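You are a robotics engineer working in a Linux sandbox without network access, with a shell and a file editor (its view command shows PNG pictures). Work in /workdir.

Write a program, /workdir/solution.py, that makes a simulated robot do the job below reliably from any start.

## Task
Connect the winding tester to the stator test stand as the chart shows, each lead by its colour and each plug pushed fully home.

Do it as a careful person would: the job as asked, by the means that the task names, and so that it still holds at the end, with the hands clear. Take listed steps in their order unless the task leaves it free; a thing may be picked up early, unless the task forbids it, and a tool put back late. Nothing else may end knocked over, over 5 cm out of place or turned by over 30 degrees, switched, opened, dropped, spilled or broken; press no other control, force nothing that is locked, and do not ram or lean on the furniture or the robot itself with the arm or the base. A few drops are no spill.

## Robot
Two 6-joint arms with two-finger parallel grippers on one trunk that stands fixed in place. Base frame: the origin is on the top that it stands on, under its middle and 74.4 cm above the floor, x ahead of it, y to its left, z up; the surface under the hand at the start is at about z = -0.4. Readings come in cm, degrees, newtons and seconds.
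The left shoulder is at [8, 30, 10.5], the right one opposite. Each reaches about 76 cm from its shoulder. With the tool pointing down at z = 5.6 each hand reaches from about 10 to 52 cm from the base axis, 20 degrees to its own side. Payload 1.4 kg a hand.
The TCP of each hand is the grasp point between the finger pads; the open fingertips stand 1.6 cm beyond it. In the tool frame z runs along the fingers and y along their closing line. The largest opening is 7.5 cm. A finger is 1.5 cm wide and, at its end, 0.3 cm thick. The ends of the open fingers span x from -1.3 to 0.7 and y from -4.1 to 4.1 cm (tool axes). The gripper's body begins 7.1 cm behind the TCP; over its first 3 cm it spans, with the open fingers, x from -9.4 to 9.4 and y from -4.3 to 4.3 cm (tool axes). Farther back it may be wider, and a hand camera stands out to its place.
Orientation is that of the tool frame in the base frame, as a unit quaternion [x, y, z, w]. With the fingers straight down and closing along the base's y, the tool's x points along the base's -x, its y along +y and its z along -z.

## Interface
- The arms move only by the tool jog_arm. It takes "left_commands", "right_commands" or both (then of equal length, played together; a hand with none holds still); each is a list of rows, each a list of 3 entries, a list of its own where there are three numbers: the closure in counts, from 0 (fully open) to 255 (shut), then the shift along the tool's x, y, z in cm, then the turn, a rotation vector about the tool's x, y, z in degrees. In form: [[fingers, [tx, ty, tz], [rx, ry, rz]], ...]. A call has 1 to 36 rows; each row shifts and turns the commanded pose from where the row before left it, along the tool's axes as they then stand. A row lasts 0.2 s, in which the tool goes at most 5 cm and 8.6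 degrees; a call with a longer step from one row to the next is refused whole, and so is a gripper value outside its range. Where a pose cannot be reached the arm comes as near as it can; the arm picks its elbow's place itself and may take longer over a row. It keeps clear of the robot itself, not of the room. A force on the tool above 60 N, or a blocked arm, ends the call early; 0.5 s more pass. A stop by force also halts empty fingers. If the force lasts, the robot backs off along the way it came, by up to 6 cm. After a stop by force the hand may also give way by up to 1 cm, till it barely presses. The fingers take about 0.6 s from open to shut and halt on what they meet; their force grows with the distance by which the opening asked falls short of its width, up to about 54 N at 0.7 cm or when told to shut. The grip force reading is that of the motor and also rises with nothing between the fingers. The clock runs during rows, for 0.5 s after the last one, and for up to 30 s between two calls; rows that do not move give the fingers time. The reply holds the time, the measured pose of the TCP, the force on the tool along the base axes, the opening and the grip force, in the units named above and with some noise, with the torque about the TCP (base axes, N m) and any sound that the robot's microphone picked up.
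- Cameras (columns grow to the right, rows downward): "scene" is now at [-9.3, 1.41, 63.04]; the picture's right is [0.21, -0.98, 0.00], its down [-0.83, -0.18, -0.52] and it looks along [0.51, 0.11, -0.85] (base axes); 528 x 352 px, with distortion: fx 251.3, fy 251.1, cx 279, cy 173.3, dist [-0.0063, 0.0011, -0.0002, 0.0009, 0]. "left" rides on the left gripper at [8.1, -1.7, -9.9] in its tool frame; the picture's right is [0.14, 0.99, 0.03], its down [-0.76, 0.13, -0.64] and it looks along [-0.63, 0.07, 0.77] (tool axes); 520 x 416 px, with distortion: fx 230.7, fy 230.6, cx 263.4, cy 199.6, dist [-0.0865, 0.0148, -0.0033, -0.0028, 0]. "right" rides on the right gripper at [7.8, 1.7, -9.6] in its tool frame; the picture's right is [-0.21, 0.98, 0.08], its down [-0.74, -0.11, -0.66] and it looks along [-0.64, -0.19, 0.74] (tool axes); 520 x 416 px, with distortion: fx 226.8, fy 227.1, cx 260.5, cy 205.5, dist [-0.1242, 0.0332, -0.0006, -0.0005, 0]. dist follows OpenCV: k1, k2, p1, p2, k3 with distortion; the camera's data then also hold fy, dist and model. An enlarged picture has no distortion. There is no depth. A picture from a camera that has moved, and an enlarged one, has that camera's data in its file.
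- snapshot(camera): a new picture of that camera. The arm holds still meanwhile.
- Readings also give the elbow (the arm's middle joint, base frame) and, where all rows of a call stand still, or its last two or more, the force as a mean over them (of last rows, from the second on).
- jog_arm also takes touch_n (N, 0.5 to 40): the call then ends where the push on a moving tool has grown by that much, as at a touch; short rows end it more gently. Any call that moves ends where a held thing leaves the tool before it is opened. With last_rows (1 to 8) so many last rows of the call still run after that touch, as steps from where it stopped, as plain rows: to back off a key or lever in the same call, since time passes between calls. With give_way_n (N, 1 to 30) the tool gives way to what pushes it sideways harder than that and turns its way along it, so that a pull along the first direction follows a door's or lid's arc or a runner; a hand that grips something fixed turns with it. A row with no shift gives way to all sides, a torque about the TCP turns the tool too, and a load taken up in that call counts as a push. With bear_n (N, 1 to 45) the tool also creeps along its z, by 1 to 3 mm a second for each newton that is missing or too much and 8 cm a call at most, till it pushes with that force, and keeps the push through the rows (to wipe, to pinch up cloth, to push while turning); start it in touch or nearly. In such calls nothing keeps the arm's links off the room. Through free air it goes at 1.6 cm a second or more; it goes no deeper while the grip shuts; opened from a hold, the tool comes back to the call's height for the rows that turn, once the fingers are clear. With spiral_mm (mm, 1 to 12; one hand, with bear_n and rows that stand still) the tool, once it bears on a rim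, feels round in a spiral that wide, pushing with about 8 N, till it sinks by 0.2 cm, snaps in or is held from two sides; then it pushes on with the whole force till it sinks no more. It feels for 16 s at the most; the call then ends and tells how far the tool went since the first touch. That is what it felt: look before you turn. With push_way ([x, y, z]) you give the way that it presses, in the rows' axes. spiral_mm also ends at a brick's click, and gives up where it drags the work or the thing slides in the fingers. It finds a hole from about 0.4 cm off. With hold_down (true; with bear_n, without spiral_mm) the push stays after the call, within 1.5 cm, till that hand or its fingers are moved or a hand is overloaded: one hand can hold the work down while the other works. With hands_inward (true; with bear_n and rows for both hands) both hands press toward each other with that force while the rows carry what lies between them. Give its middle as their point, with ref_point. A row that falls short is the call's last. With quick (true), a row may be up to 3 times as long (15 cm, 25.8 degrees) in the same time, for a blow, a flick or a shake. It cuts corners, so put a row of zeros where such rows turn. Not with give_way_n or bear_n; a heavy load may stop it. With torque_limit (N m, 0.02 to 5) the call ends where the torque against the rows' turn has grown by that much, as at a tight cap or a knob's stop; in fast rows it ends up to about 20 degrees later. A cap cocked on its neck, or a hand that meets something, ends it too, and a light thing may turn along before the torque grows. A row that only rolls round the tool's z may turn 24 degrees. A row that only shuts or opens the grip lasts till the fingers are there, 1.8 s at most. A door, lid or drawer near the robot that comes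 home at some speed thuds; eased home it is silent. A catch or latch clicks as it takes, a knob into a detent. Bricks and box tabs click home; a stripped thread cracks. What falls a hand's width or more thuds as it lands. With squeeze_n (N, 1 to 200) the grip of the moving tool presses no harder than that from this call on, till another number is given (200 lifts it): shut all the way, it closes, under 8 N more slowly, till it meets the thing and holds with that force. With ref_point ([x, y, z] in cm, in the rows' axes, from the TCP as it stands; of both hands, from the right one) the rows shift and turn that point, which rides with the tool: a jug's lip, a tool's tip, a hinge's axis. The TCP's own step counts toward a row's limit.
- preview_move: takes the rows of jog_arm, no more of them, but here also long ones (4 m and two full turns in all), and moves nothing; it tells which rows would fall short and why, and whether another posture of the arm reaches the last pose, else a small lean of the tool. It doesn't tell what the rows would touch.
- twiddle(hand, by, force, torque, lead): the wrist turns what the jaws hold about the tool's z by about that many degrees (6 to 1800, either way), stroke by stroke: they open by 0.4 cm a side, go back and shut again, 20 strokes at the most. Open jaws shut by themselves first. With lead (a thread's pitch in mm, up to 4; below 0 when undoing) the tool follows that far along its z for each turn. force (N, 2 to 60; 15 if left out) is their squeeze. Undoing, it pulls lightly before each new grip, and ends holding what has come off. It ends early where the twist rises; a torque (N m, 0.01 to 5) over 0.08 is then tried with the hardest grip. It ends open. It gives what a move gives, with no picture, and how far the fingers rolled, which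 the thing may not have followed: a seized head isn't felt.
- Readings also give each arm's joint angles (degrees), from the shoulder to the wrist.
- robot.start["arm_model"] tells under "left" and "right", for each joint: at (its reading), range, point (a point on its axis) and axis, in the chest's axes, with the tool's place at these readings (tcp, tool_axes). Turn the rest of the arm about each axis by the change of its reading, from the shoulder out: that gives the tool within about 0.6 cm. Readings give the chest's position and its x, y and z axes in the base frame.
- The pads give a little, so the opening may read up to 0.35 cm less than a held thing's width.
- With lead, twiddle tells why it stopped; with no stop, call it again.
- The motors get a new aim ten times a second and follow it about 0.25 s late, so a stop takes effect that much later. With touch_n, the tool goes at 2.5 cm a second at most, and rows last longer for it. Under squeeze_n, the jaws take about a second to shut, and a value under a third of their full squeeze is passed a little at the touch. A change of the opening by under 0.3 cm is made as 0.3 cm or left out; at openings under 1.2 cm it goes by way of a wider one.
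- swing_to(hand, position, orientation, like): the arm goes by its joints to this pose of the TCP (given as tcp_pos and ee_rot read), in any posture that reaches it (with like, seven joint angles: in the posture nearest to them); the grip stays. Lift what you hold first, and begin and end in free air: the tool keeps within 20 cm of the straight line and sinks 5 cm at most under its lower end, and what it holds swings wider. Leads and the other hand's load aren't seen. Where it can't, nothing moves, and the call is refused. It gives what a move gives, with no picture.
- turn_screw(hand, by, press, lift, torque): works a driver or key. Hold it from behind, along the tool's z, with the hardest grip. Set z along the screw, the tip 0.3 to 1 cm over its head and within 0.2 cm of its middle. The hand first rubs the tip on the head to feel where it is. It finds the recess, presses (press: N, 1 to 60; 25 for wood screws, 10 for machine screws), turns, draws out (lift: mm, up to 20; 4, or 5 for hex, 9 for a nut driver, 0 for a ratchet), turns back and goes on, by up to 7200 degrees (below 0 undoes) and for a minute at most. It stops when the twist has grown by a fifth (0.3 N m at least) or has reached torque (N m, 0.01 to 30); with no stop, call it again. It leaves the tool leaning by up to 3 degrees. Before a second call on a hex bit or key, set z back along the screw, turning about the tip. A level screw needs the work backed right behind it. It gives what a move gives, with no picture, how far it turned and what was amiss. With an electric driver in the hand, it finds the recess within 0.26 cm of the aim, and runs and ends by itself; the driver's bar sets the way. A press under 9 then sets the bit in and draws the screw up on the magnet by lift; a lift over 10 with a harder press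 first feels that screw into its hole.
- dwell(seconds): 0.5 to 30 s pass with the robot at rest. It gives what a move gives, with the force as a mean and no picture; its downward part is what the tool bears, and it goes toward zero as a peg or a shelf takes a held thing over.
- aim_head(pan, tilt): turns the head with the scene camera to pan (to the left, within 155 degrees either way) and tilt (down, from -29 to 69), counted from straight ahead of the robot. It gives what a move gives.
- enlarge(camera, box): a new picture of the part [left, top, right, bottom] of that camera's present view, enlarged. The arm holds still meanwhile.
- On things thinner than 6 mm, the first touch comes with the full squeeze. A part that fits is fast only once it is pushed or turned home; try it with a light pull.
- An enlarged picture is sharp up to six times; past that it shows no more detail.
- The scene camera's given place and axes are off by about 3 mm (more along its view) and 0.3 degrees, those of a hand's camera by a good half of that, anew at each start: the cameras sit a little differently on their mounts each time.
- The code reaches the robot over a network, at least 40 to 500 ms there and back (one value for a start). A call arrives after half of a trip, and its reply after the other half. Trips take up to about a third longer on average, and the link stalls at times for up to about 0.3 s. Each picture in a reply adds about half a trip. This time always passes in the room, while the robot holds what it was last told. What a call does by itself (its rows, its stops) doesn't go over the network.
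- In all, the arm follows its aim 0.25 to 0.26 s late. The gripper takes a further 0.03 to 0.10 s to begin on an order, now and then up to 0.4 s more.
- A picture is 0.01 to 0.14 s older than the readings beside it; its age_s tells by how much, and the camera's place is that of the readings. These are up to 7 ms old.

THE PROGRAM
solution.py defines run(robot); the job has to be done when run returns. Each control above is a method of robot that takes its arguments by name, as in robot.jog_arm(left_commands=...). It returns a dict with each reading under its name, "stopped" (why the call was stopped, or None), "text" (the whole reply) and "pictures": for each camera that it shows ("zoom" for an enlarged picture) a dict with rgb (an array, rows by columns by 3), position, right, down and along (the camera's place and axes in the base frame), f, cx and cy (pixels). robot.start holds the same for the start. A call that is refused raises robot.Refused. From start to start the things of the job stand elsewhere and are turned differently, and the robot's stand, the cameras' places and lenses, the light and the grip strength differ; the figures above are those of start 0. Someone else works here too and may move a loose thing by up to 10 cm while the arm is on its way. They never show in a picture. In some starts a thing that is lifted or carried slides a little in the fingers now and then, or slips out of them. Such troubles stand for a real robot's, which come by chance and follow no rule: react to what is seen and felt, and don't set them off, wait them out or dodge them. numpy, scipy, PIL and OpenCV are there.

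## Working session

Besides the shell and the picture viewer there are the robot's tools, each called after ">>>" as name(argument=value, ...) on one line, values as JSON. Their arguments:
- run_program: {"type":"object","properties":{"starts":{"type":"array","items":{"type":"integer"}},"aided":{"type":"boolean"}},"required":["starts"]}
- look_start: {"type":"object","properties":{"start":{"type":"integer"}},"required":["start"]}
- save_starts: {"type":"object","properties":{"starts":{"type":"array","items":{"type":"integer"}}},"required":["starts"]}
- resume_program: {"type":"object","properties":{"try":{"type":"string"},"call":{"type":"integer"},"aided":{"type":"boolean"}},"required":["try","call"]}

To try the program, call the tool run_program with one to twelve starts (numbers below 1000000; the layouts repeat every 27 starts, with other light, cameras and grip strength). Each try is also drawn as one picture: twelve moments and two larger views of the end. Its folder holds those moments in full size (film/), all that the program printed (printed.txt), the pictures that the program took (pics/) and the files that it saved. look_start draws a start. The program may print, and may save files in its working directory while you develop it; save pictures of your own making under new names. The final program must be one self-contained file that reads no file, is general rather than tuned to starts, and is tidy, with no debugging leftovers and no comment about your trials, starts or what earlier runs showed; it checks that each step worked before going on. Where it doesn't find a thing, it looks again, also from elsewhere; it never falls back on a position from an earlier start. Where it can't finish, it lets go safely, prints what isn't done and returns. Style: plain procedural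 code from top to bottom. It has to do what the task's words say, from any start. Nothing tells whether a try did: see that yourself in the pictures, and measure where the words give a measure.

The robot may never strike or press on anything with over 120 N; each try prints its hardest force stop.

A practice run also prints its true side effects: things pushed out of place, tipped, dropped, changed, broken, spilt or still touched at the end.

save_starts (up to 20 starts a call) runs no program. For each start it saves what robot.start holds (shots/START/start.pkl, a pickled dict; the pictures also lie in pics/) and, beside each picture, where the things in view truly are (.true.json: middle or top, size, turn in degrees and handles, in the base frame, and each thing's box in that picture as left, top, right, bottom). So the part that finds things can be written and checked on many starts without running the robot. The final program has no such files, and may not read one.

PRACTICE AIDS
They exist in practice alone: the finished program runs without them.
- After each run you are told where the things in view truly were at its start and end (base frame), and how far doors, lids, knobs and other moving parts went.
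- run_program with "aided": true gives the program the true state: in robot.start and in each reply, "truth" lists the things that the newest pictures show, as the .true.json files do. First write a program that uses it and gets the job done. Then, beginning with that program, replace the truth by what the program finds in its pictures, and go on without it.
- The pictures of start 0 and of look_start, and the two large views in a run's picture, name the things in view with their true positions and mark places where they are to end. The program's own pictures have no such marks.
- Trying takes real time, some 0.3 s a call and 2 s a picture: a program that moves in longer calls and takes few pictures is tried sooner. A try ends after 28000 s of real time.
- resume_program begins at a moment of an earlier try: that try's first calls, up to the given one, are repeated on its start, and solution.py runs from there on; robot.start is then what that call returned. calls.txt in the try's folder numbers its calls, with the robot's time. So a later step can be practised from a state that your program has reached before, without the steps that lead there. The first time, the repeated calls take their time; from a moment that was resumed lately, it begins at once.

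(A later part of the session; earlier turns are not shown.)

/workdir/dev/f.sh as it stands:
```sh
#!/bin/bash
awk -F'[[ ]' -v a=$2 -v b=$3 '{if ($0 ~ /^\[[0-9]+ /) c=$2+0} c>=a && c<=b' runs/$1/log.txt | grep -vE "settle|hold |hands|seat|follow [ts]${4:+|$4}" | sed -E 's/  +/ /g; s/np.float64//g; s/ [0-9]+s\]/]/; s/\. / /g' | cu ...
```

```bash
cd /workdir && bash dev/f.sh 050_start93 273 287 "follow" | cut -c1-140;  bash dev/f.sh 050_start93 301 338 "follow|drive|travel|gauge" | cut -c1-140 | awk '!(/sight/ && seen[$1]++)'; bash dev/f.sh 050_start93 526 567 "follow|drive|travel|gauge" | cut -c1-140 | awk '!(/sight/ && seen[$1]++)'; grep "arm fit right" runs/050_start93/log.txt | tail -1;  grep "arm fit right" runs/049_start93/log.txt | tail -1
```

```text
[273] #### ROUND 4 {'tester': {'green': 'home', 'blue': 'home'}, 'stand': {'green': 'home'}}
[274] candidate blue [ 36.14 -25.91 0.08] -107.05 1.25 0.82
[274] ready? [-1.9 -7.75] 3.35
[274] grip 1.30 right [[ 0 -14 0 0.3]]
[275] == PLUG blue stand right right fwd
[275] travel right 0.77 [ 22 28 21 -16 -14 100.] [ 36.17 -25.83 7.04]
[276] drive r 16 q [ -7 3 118 57 78 102.] lead [ 0.17 1.13 0.32 -0.94 -1.19 0.51] tcp [36.12, -25.78, 6.61] F [-1.3, -0.8, 2.4] w 3.60
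[277] sight blue 2.00 0 0 off [-0.59 0.47 0.35] [-0.08 -0.21 1.35] 0.89
[278] drive r 5 q [ -6 7 120 50 78 101.] lead [ 0.53 1.4 0.24 -0.49 -0.89 -0.39] tcp [37.02, -25.51, 4.01] F [-0.2, -0.5, 1.9] w 3.60
[279] drive r 5 q [ -6 7 119 50 77 101.] lead [ 0.18 1.21 -0.65 -0.07 -0.16 -0.1 ] tcp [37.38, -25.59, 4.17] F [-4.8, 1.1, -1.0] w 3.60
[280] drive r 5 q [ -6 7 120 50 78 101.] lead [ 0.08 0.43 0.36 0.02 -0.19 0.01] tcp [36.98, -25.54, 3.89] F [2.1, -1.0, 0.8] w 3.60
[281] sight blue 0.80 0 0 off [-0.03 -0.01 0.01] [-1.47 -0.19 -0.17] 0.90
[282] drive r 7 q [ -6 10 122 45 78 101.] lead [ 0.4 1 0.96 -0.97 -0.21 0.59] tcp [37.37, -25.55, 1.79] F [-0.8, -0.2, 2.6] w 2.60
[283] drive r 5 q [ -6 10 123 45 78 101.] lead [ 0.12 0.4 0.45 -0.03 -0.16 0.01] tcp [37.01, -25.52, 1.57] F [2.4, -1.0, 0.8] w 2.60
[284] sight blue 0.50 0 0 off [-0.04 0.05 -0.05] [-2.45 0.22 -0.35] 0.78
[284] rel [-0.04 -0.02 0.44] -13.76 [2.4, -1.0, 0.8]
[285] drive r 4 q [ -6 10 123 45 78 101.] lead [ 0.12 0.4 0.45 -0.03 -0.16 0.01] tcp [37.01, -25.52, 1.57] F [2.1, -0.6, 2.0] w 1.15
[286] SAYS stopped in row 3 (right hand): the held thing left the tool; the commanded pose is now the measured one
[286] STOPPED right stopped in row 3 (right hand): the held thing left the tool; the commanded pose is now the measured one
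[287] drive r 4 q [ -7 8 120 51 77 101.] lead [ 0.05 -0 -0.01 -0 0.02 0 ] tcp [36.8, -25.67, 3.89] F [-0.4, -0.2, 0.0] w 2.60
[301] #### ROUND 5 {'tester': {'green': 'home', 'blue': 'home'}, 'stand': {'green': 'home'}}
[302] candidate blue [ 36.02 -25.93 0.08] -107.10 1.25 0.80
[302] ready? [-1.91 -7.75] 3.47
[302] grip 0.38 right [[ 0 -14 0 0.3]]
[303] == PLUG blue stand right right fwd
[305] sight blue 2.00 0 0 off [-0.58 0.5 0.39] [-0.01 -0.28 1.25] 0.89
[309] sight blue 0.80 0 0 off [-0.04 0.02 0.01] [-1.33 -0.14 -0.52] 0.89
[313] sight blue 0.50 0 0 off [-0.04 -0.02 -0.1 ] [-2.78 0.35 -0.52] 0.82
[313] rel [-0.01 -0.05 0.51] -13.21 [-4.5, 0.2, -0.5]
[314] TAKE FAILED 0.00
[317] SETBACK blue
[326] #### ROUND 6 {'tester': {'green': 'home', 'blue': 'home'}, 'stand': {'green': 'home'}}
[327] candidate blue [ 35.89 -25.9 0.08] -108.18 1.26 0.80
[327] ready? [-1.99 -7.75] 3.56
[327] grip 0.34 right [[ 0 -28 24 0.3]]
[328] == PLUG blue stand right right fwd
[330] sight blue 2.00 0 0 off [-0.44 0.12 0.32] [ 0.85 -0.5 0.91] 0.90
[334] sight blue 0.80 0 0 off [0.04 0.11 0.03] [ 1.68 -0.3 -0.16] 0.89
[336] sight blue 0.50 0 0 off [ 0.07 0.05 -0.06] [ 1.53 -0.45 -0.13] 0.90
[336] rel [-0.27 -0.13 0.73] -28.60 [-0.1, 1.0, 3.5]
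[337] TAKE FAILED 0.00
[526] #### ROUND 11 {'tester': {'green': 'home', 'blue': 'home', 'red': 'home'}, 'stand': {'green': 'home'}}
[527] candidate red [ 29.14 -28.89 0.08] -111.58 1.26 0.82
[527] ready? [-2.16 -2.16] 4.27
[527] grip 1.46 right [[ 0 -14 0 0.3]]
[528] == PLUG red stand right right fwd
[530] sight red 2.00 0 0 off [-0.49 0.35 0.36] [-0.4 -0.2 0.42] 0.90
[534] sight red 0.80 0 0 off [0.03 0.06 0.03] [-1.47 -0.16 -0.35] 0.89
[536] sight red 0.50 0 0 off [-0.04 -0.02 -0.14] [-0.39 -0.55 -0.11] 0.83
[536] rel [-0.03 0.15 0.52] -14.39 [0.2, 0.2, 2.1]
[538] SAYS stopped in row 3 (right hand): the held thing left the tool; the commanded pose is now the measured one
[538] STOPPED right stopped in row 3 (right hand): the held thing left the tool; the commanded pose is now the measured one
[540] SETBACK red
[553] #### ROUND 12 {'tester': {'green': 'home', 'blue': 'home', 'red': 'home'}, 'stand': {'green': 'home'}}
[554] candidate red [ 29.23 -28.92 0.08] -111.52 1.27 0.81
[554] ready? [-2.15 -2.15] 4.36
[554] grip 0.47 right [[ 0 -14 24 0.3]]
[555] == PLUG red stand right right fwd
[557] sight red 2.00 0 0 off [-0.5 0.09 0.34] [ 1.35 -1.3 0.22] 0.90
[561] sight red 0.80 0 0 off [ 0.04 0.1 -0.03] [ 1.53 -0.47 -0.09] 0.90
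[565] sight red 0.50 0 0 off [ 0.01 0.07 -0.05] [ 1.56 -0.42 0.02] 0.90
[565] rel [-0.06 -0.24 0.63] -14.33 [-0.6, 2.5, -3.4]
[566] TAKE FAILED 0.00
[43 65s] arm fit right [-0.35 -0.05  0.17  0.05 -1.89 -1.65  0.01 -0.23  0.14 -0.07 -0.03  0.01 -0.14 -0.57 -0.08] 8.65
[43 66s] arm fit right [-0.36 -0.14  0.18  0.15 -1.93 -1.66  0.06 -0.19  0.12 -0.07 -0.03  0.02 -0.06 -0.61 -0.08] 8.91
```

View /workdir/view/m3.png

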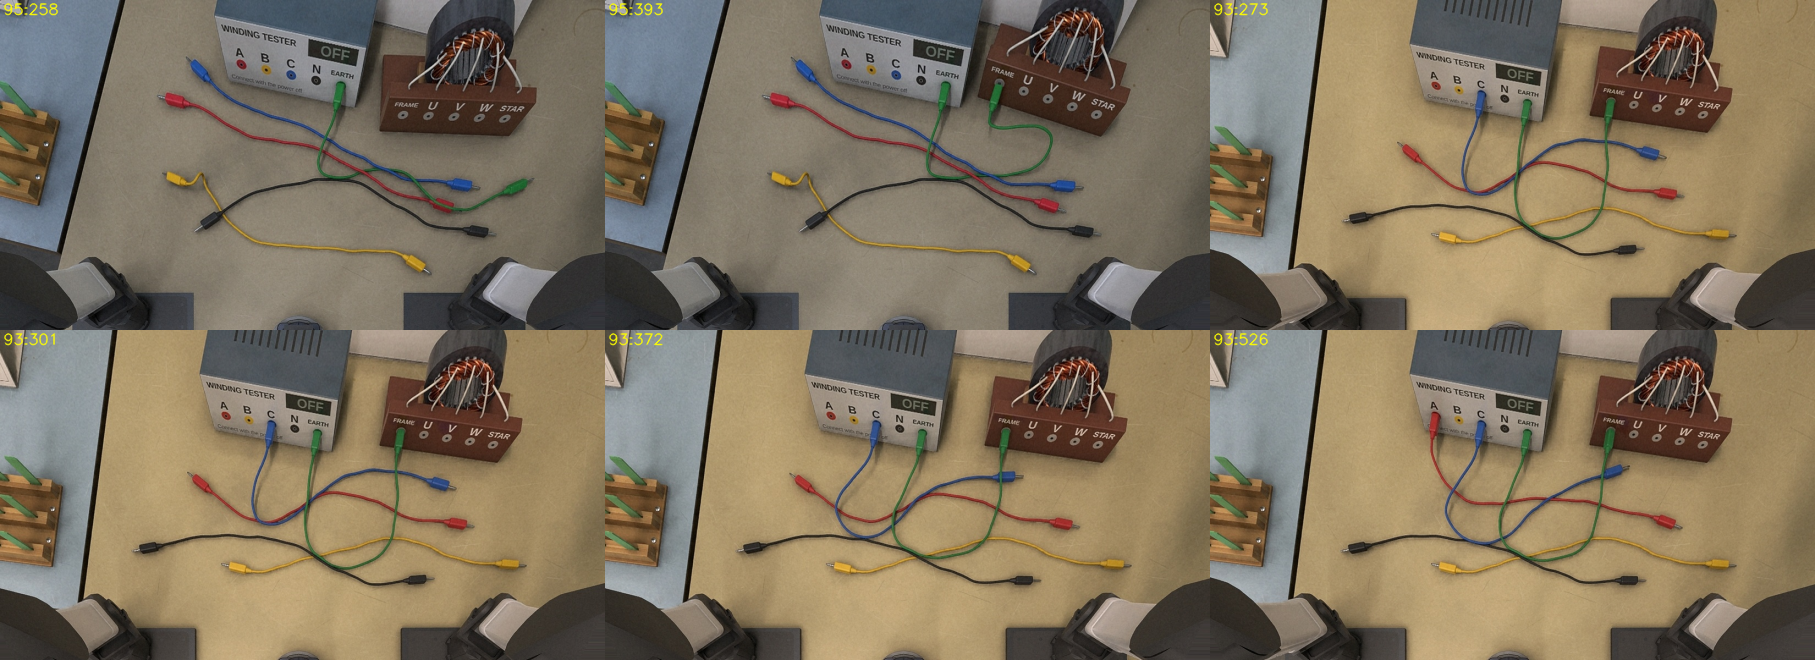

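```bash
cd /workdir; wc -l parts/*.py; cat parts/10_head.py parts/70_plugging.py
```

```text
   232 parts/10_head.py
   178 parts/20_panels.py
   206 parts/30_plugs.py
   381 parts/40_arms.py
   168 parts/50_looking.py
    85 parts/55_chart.py
   304 parts/60_handling.py
   398 parts/70_plugging.py
   177 parts/80_freeing.py
   217 parts/90_job.py
  2346 total
"""Connect the winding tester to the stator test stand as the chart shows.

Lengths are in cm and angles in degrees. A pose is a pair (position, 3 x 3 axes).
The sizes of the things are nominal; the scale seen at the sockets multiplies them.
"""
import itertools
import re

import cv2
import numpy as np
from scipy import ndimage
from scipy.optimize import least_squares, linear_sum_assignment
from scipy.sparse.csgraph import shortest_path
from scipy.spatial.distance import cdist
from scipy.spatial.transform import Rotation

HANDS = ("left", "right")
OTHER = {"left": "right", "right": "left"}
SIDE = {"left": 1.0, "right": -1.0}
COLOURS = ("red", "yellow", "blue", "black", "green")
TINTS = {"red": (1.05, -0.1), "yellow": (0.17, -1.2), "blue": (-0.45, 0.55), "green": (-0.8, -0.55)}
UP = np.array([0.0, 0.0, 1.0])
HALF_TURN = np.zeros(3), np.diag([-1.0, -1.0, 1.0])

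SOCKET_PITCH = 4.445
SOCKET_HEIGHT = 3.89
DISC_RADIUS = 0.88
DEVICE_WIDTH = 24.0
DEVICE_DEPTH = 13.0
PANEL_HEIGHT = {"tester": 11.2, "stand": 7.4}
FOOT_HEIGHT = 1.5
STATOR_MIDDLE = np.array([7.95, 0.0, 8.1])
STATOR_RADIUS = 6.5
# The blocks that make up a device: front, rear, width and height. The stand has a panel, a foot, wires and the stator.
BLOCKS = {"tester": [(0, DEVICE_DEPTH, DEVICE_WIDTH, PANEL_HEIGHT["tester"])],
          "stand": [(0, 2.3, DEVICE_WIDTH, PANEL_HEIGHT["stand"]), (0, DEVICE_DEPTH, DEVICE_WIDTH, FOOT_HEIGHT),
                    (1.0, 3.5, 19.0, 10.0), (3.5, DEVICE_DEPTH, 2 * STATOR_RADIUS, STATOR_MIDDLE[2] + STATOR_RADIUS)]}
PLUG_HALF = np.array([1.667, 0.695, 0.695])
PLUG_ROUNDING = 0.3
PIN_LENGTH = 1.76
CABLE_LENGTH = 46.0
# How much wider than a plug the fingers stand if they hold it so.
SQUARELY, WITH_CABLE, BY_EDGES = 0.12, 0.42, 0.6

FULL_OPENING = 7.5
FINGER_CORNER = np.array([0.5, 0.0, 1.5])
PAD = np.array([-0.2, 0.0, 1.05])
FINGER_RIDGES = np.array([(x, y, -1.0) for x in (0, -1) for y in (-0.33, 0.33)])
FINGER_SLOPE = ((0, 1.33, 3.1, 4.9, 5.64, 6.2, 6.6), (1.13, 2.43, 4.3, 5.93, 6.9, 8.2, 9.9))
FRICTION = np.array([0.35, 0.8, 0.85, 1.0, 0.55, 0.45])
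STIFFNESS = np.radians([80.0, 80.0, 80.0, 10.0, 10.0, 10.0])
ARM_DOUBT = np.array([1.0, 1.0, 1.0, 2.5, 2.0, 2.5, 0.5, 0.4, 0.4, 0.15, 0.15, 0.15, 0.7, 0.7, 0.7])
STRAIGHT_ELBOW = 24.0
PARKED = (26.0, 42.0, 25.0)
BENCH_MIDDLE = (28.0, 0.0)
PLUGGING_TILT = 41.0
PLUGGING_PAD = np.array([-0.45, 0.0, 1.02])
PICK_OPENING = 2.6
HOVER = 5.5
OFF_PLUG = np.array([-2.5, 0.0, 4.5])
FLEX = 0.03
MOST_STRAIN = 20.0
MOST_GIVE = 17.0
SNAG_LAG = 5.0
PULLING_LAG = 16.0
BRACING = 7.0
HEAVING = 14.0
ASTRAY = 3.2
MOST_STEPS = 45
MOST_SETBACKS = 12
HOLDING = 30.0
RESTING_HOLD = 3.0
TIP_PULL = 6.0
GENTLE_SQUEEZE = 6.0
FIRM_SQUEEZE = 18.0
FULL_SQUEEZE = 200.0
CAUGHT = 0.05
ENTERED = 0.75
FIRST_PUSH = 5.0
ENTERING_PUSH = 9.0
FIRM_PUSH = 17.0
HARD_PUSH = 27.0
BEARING_DOWN = 12.0
ROLLS = (0, 15, 30)
TWISTS = (0, 15, -15, 15, -15, 15, -15, 0)
HOLE_SEARCH = ((0, 0), (0, 0), (0.1, -0.05), (0, 0.14), (0, -0.13), (-0.1, 0),
               (0, 0.3), (0, -0.27), (0, 0.45), (0, 0.6))

# The level that the head camera's pictures are laid on. Each hand learns the work's true height by its own camera.
BENCH_LEVEL = -0.55
HEAD_POSES = ((0, 55), (0, 46), (15, 62), (-15, 62))
MAP_X = (4.0, 64.0)
MAP_Y = (-56.0, 54.0)
MAP_RES = 10.0
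PRINT_RES = 20.0
MARK_SPACING = {"tester": 13, "stand": 5}
LEAST_MARKS = 7
PIXEL_ORIGIN = 0.5


# ---------------------------------------------------------------- geometry

def unit(v):
    return np.asarray(v, float) / np.linalg.norm(v, axis=-1, keepdims=True)


def turn(vector):
    return Rotation.from_rotvec(np.radians(vector)).as_matrix()


def turn_vector(axes):
    return np.degrees(Rotation.from_matrix(axes).as_rotvec())


def heading(direction):
    return np.degrees(np.arctan2(direction[1], direction[0]))


def wrap(angle):
    return (angle + 180.0) % 360.0 - 180.0


def chain(outer, inner):
    return outer[0] + outer[1] @ inner[0], outer[1] @ inner[1]


def invert(pose):
    return -pose[1].T @ pose[0], pose[1].T


def place(pose, points):
    return pose[0] + np.asarray(points, float) @ pose[1].T


def nudge(pose, change):
    """The pose shifted along and turned about its own axes."""
    return chain(pose, (np.asarray(change[:3], float), turn(change[3:])))


def gap(pose, goal):
    """Shift and turn, in the outer axes, that lead from the pose to the goal."""
    return np.r_[goal[0] - pose[0], turn_vector(goal[1] @ pose[1].T)]


def straying(pose, goal):
    """How far a pose has slid from another on the bench, with six degrees of turn counting as a cm."""
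    change = gap(pose, goal)
    return max(np.linalg.norm(change[:2]), abs(change[5]) / 6)


# ---------------------------------------------------------------- pictures

def as_view(picture):
    axes = np.array([picture["right"], picture["down"], picture["along"]], float).T
    return {"image": np.asarray(picture["rgb"], np.float32),
            "pose": (np.array(picture["position"], float), Rotation.from_matrix(axes).as_matrix()),
            "f": np.array([picture["f"], picture.get("fy", picture["f"])], float),
            "centre": np.array([picture["cx"], picture["cy"]], float) - PIXEL_ORIGIN,
            "dist": picture.get("dist")}


def project(view, points):
    local = (np.asarray(points, float) - view["pose"][0]) @ view["pose"][1]
    depth = np.maximum(local[..., 2], 1e-3)
    x, y = np.clip(local[..., 0] / depth, -50, 50), np.clip(local[..., 1] / depth, -50, 50)
    if view["dist"] is not None:
        k1, k2, p1, p2, k3 = view["dist"]
        r2 = np.minimum(x * x + y * y, 3.0)
        radial = 1 + r2 * (k1 + r2 * (k2 + r2 * k3))
        x, y = (x * radial + 2 * p1 * x * y + p2 * (r2 + 2 * x * x),
                y * radial + p1 * (r2 + 2 * y * y) + 2 * p2 * x * y)
    return np.stack([x, y], -1) * view["f"] + view["centre"]


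def resample(view, points):
    """The picture's colours at a grid of points, and how far inside the picture each lies."""
    pixels = project(view, points).astype(np.float32)
    rows, columns = view["image"].shape[:2]
    inside = np.minimum(pixels, [columns - 1, rows - 1] - pixels).min(-1)
    pixels = np.clip(pixels, -2, max(rows, columns) + 2)
    image = cv2.remap(view["image"], pixels, None, cv2.INTER_CUBIC, borderMode=cv2.BORDER_REPLICATE)
    return np.clip(image, 0, 255), inside


def sample(image, pixels):
    """Bilinear samples at an array of (column, row) pairs."""
    pixels = np.asarray(pixels, np.float32)
    flat = pixels.reshape(-1, pixels.shape[-2], 2)
    values = cv2.remap(image, flat, None, cv2.INTER_LINEAR, borderMode=cv2.BORDER_REPLICATE)
    return values.reshape(pixels.shape[:-1] + image.shape[2:])


def blur(image, sigma):
    return cv2.GaussianBlur(image, (0, 0), sigma)


def map_points(height):
    x, y = np.meshgrid(np.arange(MAP_X[1], MAP_X[0], -1 / MAP_RES),
                       np.arange(MAP_Y[1], MAP_Y[0], -1 / MAP_RES), indexing="ij")
    return np.stack([x, y, np.full_like(x, height)], -1)


def map_pixels(points):
    points = np.asarray(points, float)
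    return np.stack([MAP_Y[1] - points[..., 1], MAP_X[1] - points[..., 0]], -1) * MAP_RES


def distance_to(part):
    """A map of how far it is to this part of the map."""
    return cv2.distanceTransform((~part).astype(np.uint8), cv2.DIST_L2, cv2.DIST_MASK_PRECISE) / MAP_RES


def table_map(views, height):
    """The pictures laid together on a level plane, as if seen from above, and where any of them shows it."""
    images, seen = [], []
    for strip in np.array_split(map_points(height), 12):
        parts, insides = zip(*(resample(view, strip) for view in views))
        images.append(np.choose(np.argmax(insides, axis=0)[..., None], parts))
        seen.append(np.max(insides, axis=0) > 0)
    return np.concatenate(images), np.concatenate(seen)


def peak_offset(before, at, after):
    """Where the parabola through three samples peaks, counted from the middle one."""
    return np.clip(0.5 * (after - before) / np.maximum(2 * at - before - after, 1e-9), -1, 1)


def circle(count):
    angles = np.arange(count) * 2 * np.pi / count
    return np.stack([np.cos(angles), np.sin(angles)], -1)


# ---------------------------------------------------------------- plugging in
# A tip is the place of the pin's end, counted from the socket's mouth in the panel's axes.
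# A plug in a socket is "short" till it snaps "home".
# If it later looks loose it is "doubted", till a push has "proved" it.

def pin_end(cell):
    return np.array([(PLUG_HALF[0] + PIN_LENGTH) * cell["scale"], 0.0, 0.0])


def tool_for(cell, hand, mouth, tip):
    """The tool's pose that holds the plug square to the panel with its pin's end at tip."""
    return chain(nudge(mouth, [*(tip - pin_end(cell)), cell[hand]["roll"], 0, 0]), invert(cell[hand]["held"]))


def joints_for(cell, hand, mouth, tip):
    return solve(cell[hand]["fitted"], [tool_for(cell, hand, mouth, tip)])[0][0]


def sight_socket(cell, hand, device, colour):
    """The pose of the socket's mouth and the held plug's tip, as the hand's camera sees them."""
    panel = sight_panel(cell, hand, device)
    if not panel:
        return None, None
    mouth = socket_pose(device, colour, panel)
    return mouth, place(chain(invert(mouth), chain(tool_pose(cell, hand), cell[hand]["held"])), pin_end(cell))


def socket_pose(device, colour, panel):
    return chain(panel, (socket_places(device)[device["sockets"][colour]], np.eye(3)))


def measure_held(cell, hand, colour):
    """Measures where the plug sits in the fingers. False if it doesn't sit as it was taken.

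    A faint outline that isn't midway between the fingers, where clear ones were, has strayed onto a finger."""
    arm, tool = cell[hand], tool_pose(cell, hand)
    arm["held"][0][1] = midway(arm)
    guess = chain(tool, arm["held"])
    view = close_up(cell, hand, guess[0], 5)
    for sideways, search in ((0.3, 0.6), (0.01, 0.4)):
        pose, quality = fit_plug(cell, view, colour, guess, [0.4, sideways, 0.3, 0.3, 0.05, 0.05], search)
        note("held", colour, chain(invert(guess), pose)[0], quality, chain(invert(pose), tool)[0] - plugging_grip(cell)[0])  #DBG
        clear, aside = quality > 0.62 and colour != "black", abs(place(invert(guess), pose[0])[1])
        if clear or aside < (0.1 if colour == "black" else 0.2) + 0.22 * (not arm["middles"]):
            break
    if quality < 0.15 or not holds_plug(cell, hand, SQUARELY):
        return False
    arm["held"] = chain(invert(tool), fit_pitch(cell, view, pose))
    if clear:
        arm["middles"].append(arm["held"][0][1])
    ahead, _, above, _, pitch, _ = gap(plugging_grip(cell), invert(arm["held"]))
    note("sits", True, ahead, above, pitch)  #DBG
    return -1.35 < ahead < 1.0 and -0.45 < above < 0.72 and abs(pitch) < 10


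def inward_rates(arm, joints, mouth):
    """How many degrees each joint turns for a cm that the plug goes in."""
    return np.linalg.solve(forward(arm["fitted"], joints)[2][0], np.r_[mouth[1][:, 0], 0, 0, 0])


def inward_ways(cell, hand, mouth):
    """From -1 to 1, which way each joint turns as the pin enters."""
    return np.clip(inward_rates(cell[hand], joints_for(cell, hand, mouth, np.zeros(3)), mouth) / 0.03, -1, 1)


def run_up(cell, hand, mouth, tip):
    """Backs off and brings the pin's end to tip, each joint turning the way it will turn going in."""
    arm, goal = cell[hand], joints_for(cell, hand, mouth, tip)
    ways = inward_ways(cell, hand, mouth)
    back = goal - ways * np.maximum(0.6 * np.abs(inward_rates(arm, goal, mouth)), 0.7)
    path = [read_joints(cell, hand) + leads(arm, -ways), back + leads(arm, -ways), back + leads(arm, ways)]
    return drive(cell, hand, path + list(np.linspace(back, goal, 4)[1:] + leads(arm, ways)), 1.5, rest=1)


def line_up(cell, hand, device, colour, mouth, wanted, trim):
    """Brings the pin's end to the wanted tip by eye, correcting the aim's trim. Tells the mouth's pose, or None."""
    for _ in range(4):
        if not run_up(cell, hand, mouth, wanted + trim):
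            return None
        mouth, tip = sight_socket(cell, hand, device, colour)
        if not mouth:
            return None
        note("line", tip - wanted)  #DBG
        trim -= (0.9 if np.linalg.norm(tip - wanted) > 0.35 else 0.55) * (tip - wanted)
        if np.linalg.norm((tip - wanted) * [0.3, 1, 1]) < 0.15:
            break
    return mouth


def twisting(arm, pin, tool, force, down):
    """Aims that twist the tool to and fro about a pin while they push it on and down with these forces."""
    grip = chain(invert(pin), tool)
    path, room = solve(arm["fitted"], [chain(nudge(pin, [0, 0, 0, roll, 0, 0]), grip) for roll in TWISTS])
    return [strained(arm, joints if spare >= 0 else path[0], invert(grip)[0], pin[1] @ [force, 0, -down])
            for joints, spare in zip(path, room)]


def shove(cell, hand, mouth, tip, force, down):
    """Pushes the plug on with this force and twists it, so that the pin doesn't bind.

    Bearing down on it as well keeps the device from sliding on the bench."""
    tip = tip + [0.15, 0, 0]
    pin = chain(mouth, (tip - [max(tip[0] / 2, 0.2), 0, 0], np.eye(3)))
    return drive(cell, hand, twisting(cell[hand], pin, tool_for(cell, hand, mouth, tip), force, down), 2.5, rest=1)


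def pinches(hand, stand, arounds):
    """Holds on the rim of the stator's core, so many degrees from its top toward the hand's side."""
    for around, tilt, askew in itertools.product(arounds, range(50, 101, 5), (0, 5, 10)):
        axes = stand["pose"][1] @ hand_axes(SIDE[hand] * (askew - 90), tilt)
        rim = on_device(stand, STATOR_MIDDLE + turn([-SIDE[hand] * around, 0, 0]) @ UP * (STATOR_RADIUS - 1))
        yield {"tool": (rim - axes @ FINGER_CORNER, axes), "opening": FULL_OPENING, "closing": 0.0,
               "pull": 26.0, "slant": 0.6, "merit": 2 - askew / 15 - abs(around - tilt + 90) / 150}


def presses(hand, device, tops, aside, opening=0.0):
    """Holds with the fingertips on these points of a device, best in line with the socket.

    Fingers that stand apart also keep the device from turning."""
    spins = [0] if opening else range(-60, 61, 20)
    for top, yaw, tilt, spin in itertools.product(tops, range(0, 121, 12), range(10, 81, 7), spins):
        axes = hand_axes(-SIDE[hand] * yaw, tilt) @ turn([0, 0, spin])
        if (FINGER_RIDGES @ axes[2]).min() > 0.1:
            yield {"tool": (on_device(device, top) - axes @ FINGER_CORNER, axes), "opening": opening,
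                   "closing": opening, "pull": TIP_PULL, "slant": 10.0,
                   "merit": (opening - abs(top[1] - aside)) / 30 - 0.6 * axes[2, 2]}


def ways_to_hold(hand, device, colour):
    aside = (2 - device["sockets"][colour]) * SOCKET_PITCH
    if device["kind"] == "stand":
        crown = STATOR_MIDDLE + STATOR_RADIUS * UP
        tops = [crown, crown + [1.5, 0, 0], (9, 10.3 * SIDE[hand], FOOT_HEIGHT)]
        return [*pinches(hand, device, range(-10, 61, 10)), *presses(hand, device, tops, aside)]
    holds = []
    for opening, rearmost, outmost in ((0.0, 10.5, 9.0), (FULL_OPENING, 7.8, 6.8)):
        asides = np.unique(np.clip(aside + SIDE[hand] * np.array([0, 4.5, 9]), -outmost, outmost))
        tops = itertools.product((DEVICE_DEPTH / 2, rearmost), asides, [PANEL_HEIGHT["tester"]])
        holds += presses(hand, device, tops, aside, opening)
    return holds


def bearing_aim(arm, joints, device, hold, push_force):
    """The aim that bears down on the device and pulls against a push on its panel, as far as the hold allows."""
    pull = min(push_force, hold["pull"])
    return strained(arm, joints, FINGER_CORNER, device["pose"][1] @ [-pull, 0, -min(hold["slant"] * pull, HOLDING)])


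def body_room(cell, arm, joints):
    """How near the arm comes to anything that stands on the bench, leaving out its fingers."""
    centres, radii = arm_cloud(arm, joints, 0.0)
    behind_fingers = place(invert(pose_at(arm["fitted"], joints)), centres)[..., 2] < -5.3
    return (room_at(cell, centres) - radii)[behind_fingers].min()


def best_hold(cell, hand, device, holds, beside):
    """Merit and hold of the best one that keeps clear of the other arm, at ease and strained. Else 0 and None."""
    arm = cell[hand]
    joints, room = solve(arm["fitted"], [hold["tool"] for hold in holds])
    room = np.minimum(room, 3 + solve(arm["fitted"], [shifted(hold["tool"], 3.5 * UP) for hold in holds])[1])
    best = 0.0, None
    for index in sorted(np.flatnonzero(room > 4), key=lambda index: -holds[index]["merit"]):
        hold = holds[index]
        if hold["merit"] + 1 < best[0]:
            break
        resting = arm_cloud(arm, joints[index], hold["opening"])
        bearing = arm_cloud(arm, bearing_aim(arm, joints[index], device, hold, 14), hold["closing"])
        apart = min(cloud_gap(resting, beside[0])[0], 1.0 + 0.6 * cloud_gap(bearing, beside[-1])[0])
        easy = min((room[index] - 3) / 6, (apart + 0.5) / 3, body_room(cell, arm, joints[index]) / 1.6, 1)
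        if easy > 0.25 and easy + hold["merit"] > best[0]:
            best = easy + hold["merit"], hold
            hold["dbg"] = f"z{hold['tool'][0][2]:.0f}r{room[index]:.0f}a{apart:.1f}c{body_room(cell, arm, joints[index]):.1f}s{np.abs(bearing_aim(arm, joints[index], device, hold, 14) - joints[index]).max():.0f}", joints[index].round()  #DBG
    note("hold", hand, best[0], best[1] and (best[1]["dbg"], best[1]["pull"]))  #DBG
    return best


def choose_hold(cell, hand, device, colour, working):
    """Merit and hold for this hand on the device, while the other's tool works at the socket of this colour."""
    pusher, mouth = cell[OTHER[hand]], socket_pose(device, colour, device["pose"])
    beside = [arm_cloud(pusher, twisting(pusher, mouth, working, force, down)[:3], 2 * PLUG_HALF[1])
              for force, down in ((0, 0), (FIRM_PUSH, BEARING_DOWN))]
    return best_hold(cell, hand, device, ways_to_hold(hand, device, colour), beside)


def stator_hold(cell, hand, arounds):
    """Merit and hold for moving the stand by its stator, clear of the other arm as it now stands."""
    stand = cell["devices"]["stand"]
    return best_hold(cell, hand, stand, list(pinches(hand, stand, arounds)), [present_cloud(cell, OTHER[hand])])


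def take_hold(cell, hand, hold):
    """Brings the fingers to a hold on a device, lower down if they miss it. False if they don't have it."""
    cell[hand]["opening"], pinching = hold["opening"], hold["opening"] > hold["closing"]
    for lower in (0.0, 0.5, 1.0) if travel(cell, hand, shifted(hold["tool"], 3.5 * UP)) else ():
        if not glide(cell, hand, shifted(hold["tool"], -lower * UP), 0.7, within=pinching and 0.2):
            break
        note("pinch", tool_pose(cell, hand)[0] - hold["tool"][0])  #DBG
        if set_fingers(cell, hand, hold["closing"]) > hold["opening"] - 4:
            return True
        set_fingers(cell, hand, hold["opening"])
    return False


def leave_hold(cell, hand, hold):
    relax(cell, hand, pace=1.0)
    set_fingers(cell, hand, hold["opening"])
    glide(cell, hand, shifted(tool_pose(cell, hand), 3.5 * UP))
    park(cell, hand)


def plugging_roll(cell, hand, device, colour, steadied):
    """Merit and roll about the pin for this hand at a socket, less for a way that has missed before.

    If the device is to be steadied, the hand rolls aside to make room for the other."""
    arm, mouth = cell[hand], socket_pose(device, colour, device["pose"])
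    options = []
    for roll in -SIDE[hand] * np.array(ROLLS if steadied else [0]):
        tools = [chain(nudge(mouth, [-back, 0, 0, roll, 0, 0]), plugging_grip(cell)) for back in (5.5, 2, -1)]
        joints, room = solve(arm["fitted"], tools)
        merit = min(room.min() / 12, 1) - (np.linalg.norm(mouth[0] - arm["model"]["points"][0]) + abs(roll)) / 100
        if room.min() > 0 and (not roll or body_room(cell, arm, joints[1]) > 1.0):
            holding = choose_hold(cell, OTHER[hand], device, colour, tools[1])[0]
            merit += holding / 5 + steadied * min(holding, 1.3)
        options.append((merit - device["misses"].count((colour, hand, roll)) * (0.12 + abs(roll) / 25), roll))
    note("hands", colour, device["kind"], hand, np.array(options).ravel())  #DBG
    return max(options)


def plugging_hand(cell, device, colour):
    """The hand for a socket. Only for a plug that is already in it does a hold for the other hand come first."""
    return max(HANDS, key=lambda hand: plugging_roll(cell, hand, device, colour, colour in device["plugged"]))


def steady(cell, hand, device, colour):
    """Brings this hand to hold the device while the other plugs a lead in. Tells its hold, or None."""
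    device["pose"] = level(sight_panel(cell, OTHER[hand], device) or device["pose"])
    working = tool_for(cell, OTHER[hand], socket_pose(device, colour, device["pose"]), np.array([1.4, 0, 0]))
    _, hold = choose_hold(cell, hand, device, colour, working)
    if hold and not (take_hold(cell, hand, hold) and bear(cell, hand, device, hold, RESTING_HOLD)):
        leave_hold(cell, hand, hold)
        note("!! hold missed")  #DBG
        return None
    note("!! " + (("W" if hold["closing"] else "P" if hold["opening"] else "p") + f"{cell[OTHER[hand]]['roll']:.0f}" if hold else "no hold")); snapshot(cell, "scene")  #DBG
    return hold


def bear(cell, hand, device, hold, push_force):
    arm = cell[hand]
    aim = bearing_aim(arm, solve(arm["fitted"], [hold["tool"]])[0][0], device, hold, push_force)
    if np.abs(aim - arm["aim"]).max() < 0.1: return True  #DBG
    ok = drive(cell, hand, [aim], 1.0, rest=1); note("bear", push_force, device["pose"][1].T @ (place(tool_pose(cell, hand), FINGER_CORNER) - place(hold["tool"], FINGER_CORNER)), cell["reply"][hand + "_contact_force"]); return ok  #DBG
    return np.allclose(aim, arm["aim"]) or drive(cell, hand, [aim], 1.0, rest=1)


def push(cell, hand, device, colour, most, hold):
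    """Twists the plug on with the least force that keeps it going. Stops if the device slides instead.

    Tells whether it snaps "home", is "stuck", has "slipped" in the fingers or is "beside" the hole.
    It is "lost" if the panel isn't seen or the pin doesn't get to it."""
    snaps, force, stalls, state = cell["snaps"], FIRST_PUSH, 0, "stuck"
    mouth, tip = sight_socket(cell, hand, device, colour)
    if not mouth:
        return "lost"
    first, deepest, entered, resting = tip, tip[0], tip[0] > ENTERED, mouth
    for _ in range(40):
        limit = most if entered else ENTERING_PUSH
        force = min(force, limit)
        down = (tip[0] > CAUGHT) * min(force, BEARING_DOWN) * (1.0 if entered and not hold else 0.6)
        if (stalls > 2 * entered or hold and not bear(cell, OTHER[hand], device, hold, force)
                or not shove(cell, hand, mouth, tip, force, down)):
            break
        was = mouth  #DBG
        mouth, tip = sight_socket(cell, hand, device, colour)
        if mouth: note("PUSH", colour, device["kind"], round(force), tip, gap(was, mouth)[[0, 1, 5]], turn_vector(mouth[1].T @ chain(tool_pose(cell, hand), cell[hand]["held"])[1]).round(1), "first", first)  #DBG
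        if cell["snaps"] > snaps: note("SNAP", colour, device["kind"], f"{force:.0f}x{_ + 1}")  #DBG
        if not mouth:
            break
        entered |= tip[0] > ENTERED
        if place(invert(resting), mouth[0])[0] - FLEX * force > (1.5 if hold else 0.25):
            note("!! slid", round(force), round(place(invert(resting), mouth[0])[0] - FLEX * force, 1))  #DBG
            device.update(slides=True, pose=level(chain(mouth, chain(invert(resting), device["pose"]))))
            break
        drifted = np.linalg.norm((tip - first)[1:]) > 0.35 + 0.55 * entered
        if cell["snaps"] > snaps or tip[0] > PIN_LENGTH + 0.8 or drifted:
            state = "slipped"
            break
        if entered and device["slides"] and not hold:
            break
        if tip[0] > deepest + 0.07:
            deepest, stalls = tip[0], 0
        else:
            stalls, force = stalls + (force >= limit), force + 2
    for less in np.arange(force - 2, RESTING_HOLD - 1, -2) if hold else ():
        relax(cell, hand, 2 / (less + 2))
        bear(cell, OTHER[hand], device, hold, less)
    relax(cell, hand)
    if cell["snaps"] == snaps: note("!!" if entered else "miss", state, round(force))  #DBG
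    if cell["snaps"] > snaps:
        return "home"
    return state if entered else "beside" if deepest > -0.35 else "lost"


def find_hole(cell, hand, device, colour, most, hold):
    """Feeds the pin into the socket and pushes it on, drawing back after each miss. Tells how the last push ends."""
    snaps, trim, slides, resting = cell["snaps"], np.zeros(3), device["slides"], device["pose"]
    mouth, _ = sight_socket(cell, hand, device, colour)
    for aside, up in HOLE_SEARCH:
        wanted = np.array([-0.85, SIDE[hand] * aside, up + 0.1])
        mouth = mouth and line_up(cell, hand, device, colour, mouth, wanted, trim)
        if not mouth:
            break
        inside = joints_for(cell, hand, mouth, wanted + trim + [1.3, 0, 0])
        drive(cell, hand, [inside + leads(cell[hand], inward_ways(cell, hand, mouth))], 0.25, rest=1)
        note("FED", colour, device["kind"], hand, wanted)  #DBG
        state = "home" if cell["snaps"] > snaps else push(cell, hand, device, colour, most, hold)
        if state != "beside" or device["slides"] != slides or straying(device["pose"], resting) > 2.5:
            return state
    return "beside"


def work_in(cell, hand, device, colour, state, most):
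    """Brings a plug home that is "beside" its socket or "stuck" in it, and tells how that ends, like push.

    If the device slides or the plug is tight, the other hand holds the device."""
    steps = {"beside": find_hole, "stuck": push}
    if not device["slides"]:
        state = steps[state](cell, hand, device, colour, FIRM_PUSH, None)
    if state == "stuck" or state == "beside" and device["slides"]:
        hold = steady(cell, OTHER[hand], device, colour)
        state = steps[state](cell, hand, device, colour, most, hold)
        if hold:
            leave_hold(cell, OTHER[hand], hold)
    return state


def leave_socket(cell, hand, device):
    relax(cell, hand)
    set_fingers(cell, hand, PICK_OPENING)
    cell[hand]["held"] = None
    away = device["pose"][1] @ turn([cell[hand]["roll"], 0, 0]) @ OFF_PLUG
    glide(cell, hand, shifted(tool_pose(cell, hand), away))


def plug_in(cell, hand, device, colour):
    """Takes the held plug to its socket and pushes it in. False if it isn't home."""
    cell[hand]["roll"] = plugging_roll(cell, hand, device, colour, device["slides"])[1]
    before = tool_for(cell, hand, socket_pose(device, colour, device["pose"]), np.array([-2.0, 0, 2.5]))
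    if not travel(cell, hand, before, 2.5) or not measure_held(cell, hand, colour):
        note("!! not held")  #DBG
        return False
    mouth, _ = sight_socket(cell, hand, device, colour)
    near = mouth and glide(cell, hand, tool_for(cell, hand, mouth, np.array([-1.3, 0, 0])), 1.0)
    state = work_in(cell, hand, device, colour, "beside", HARD_PUSH) if near else "beside"
    if state in ("beside", "lost"):
        device["misses"].append((colour, hand, cell[hand]["roll"]))
        relax(cell, hand)
        glide(cell, hand, shifted(tool_pose(cell, hand), -1.5 * device["pose"][1][:, 0]))
        glide(cell, hand, before)
        return False
    device["plugged"][colour] = "home" if state == "home" else "short"
    note("PLUGGED", colour, device["kind"], state == "home")  #DBG
    leave_socket(cell, hand, device)
    return state == "home"


def press_again(cell, hand, device, colour):
    """Takes a new grip on a plug that seems to stand out of its socket and pushes it in. False if it isn't home."""
    arm, wanted, short = cell[hand], np.array([1.2, 0, 0]), device["plugged"][colour] == "short"
    arm.update(opening=PICK_OPENING, roll=plugging_roll(cell, hand, device, colour, True)[1])
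    plug = wanted - pin_end(cell), turn([arm["roll"], 0, 0])
    grip = nudge(plugging_grip(cell), [0, -midway(arm), 0, 0, 0, 0])
    above = chain(socket_pose(device, colour, device["pose"]), shifted(chain(plug, grip), OFF_PLUG))
    note("== AGAIN", colour, device["kind"], device["plugged"][colour], hand)  #DBG
    if not travel(cell, hand, above):
        return False
    arm["held"], trim, home = invert(grip), np.zeros(3), False
    mouth, _ = sight_socket(cell, hand, device, colour)
    for tip in (wanted + 2 * plug[1][:, 2], wanted):
        mouth = (mouth and glide(cell, hand, tool_for(cell, hand, mouth, tip + trim), 1.0)
                 and line_up(cell, hand, device, colour, mouth, tip, trim))
    square = mouth and feels_plug(cell, hand)
    if mouth and holds_plug(cell, hand):
        set_fingers(cell, hand, 0.0, FULL_SQUEEZE if square else FIRM_SQUEEZE)
        mouth = sight_socket(cell, hand, device, colour)[0] or mouth
        arm["held"] = chain(invert(tool_pose(cell, hand)), chain(mouth, plug))
        state = work_in(cell, hand, device, colour, "stuck", HARD_PUSH if short else FIRM_PUSH)
        home = state == "home" or state == "stuck" and not short
    elif mouth and cell["reply"][f"{hand}_width"] < 0.7:
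        del device["plugged"][colour]
    if home:
        device["plugged"][colour] = "home" if short else "proved"
    else:
        device["misses"].append((colour, hand, arm["roll"]))
    note("PLUGGED", colour, device["kind"], home)  #DBG
    leave_socket(cell, hand, device)
    return home
```

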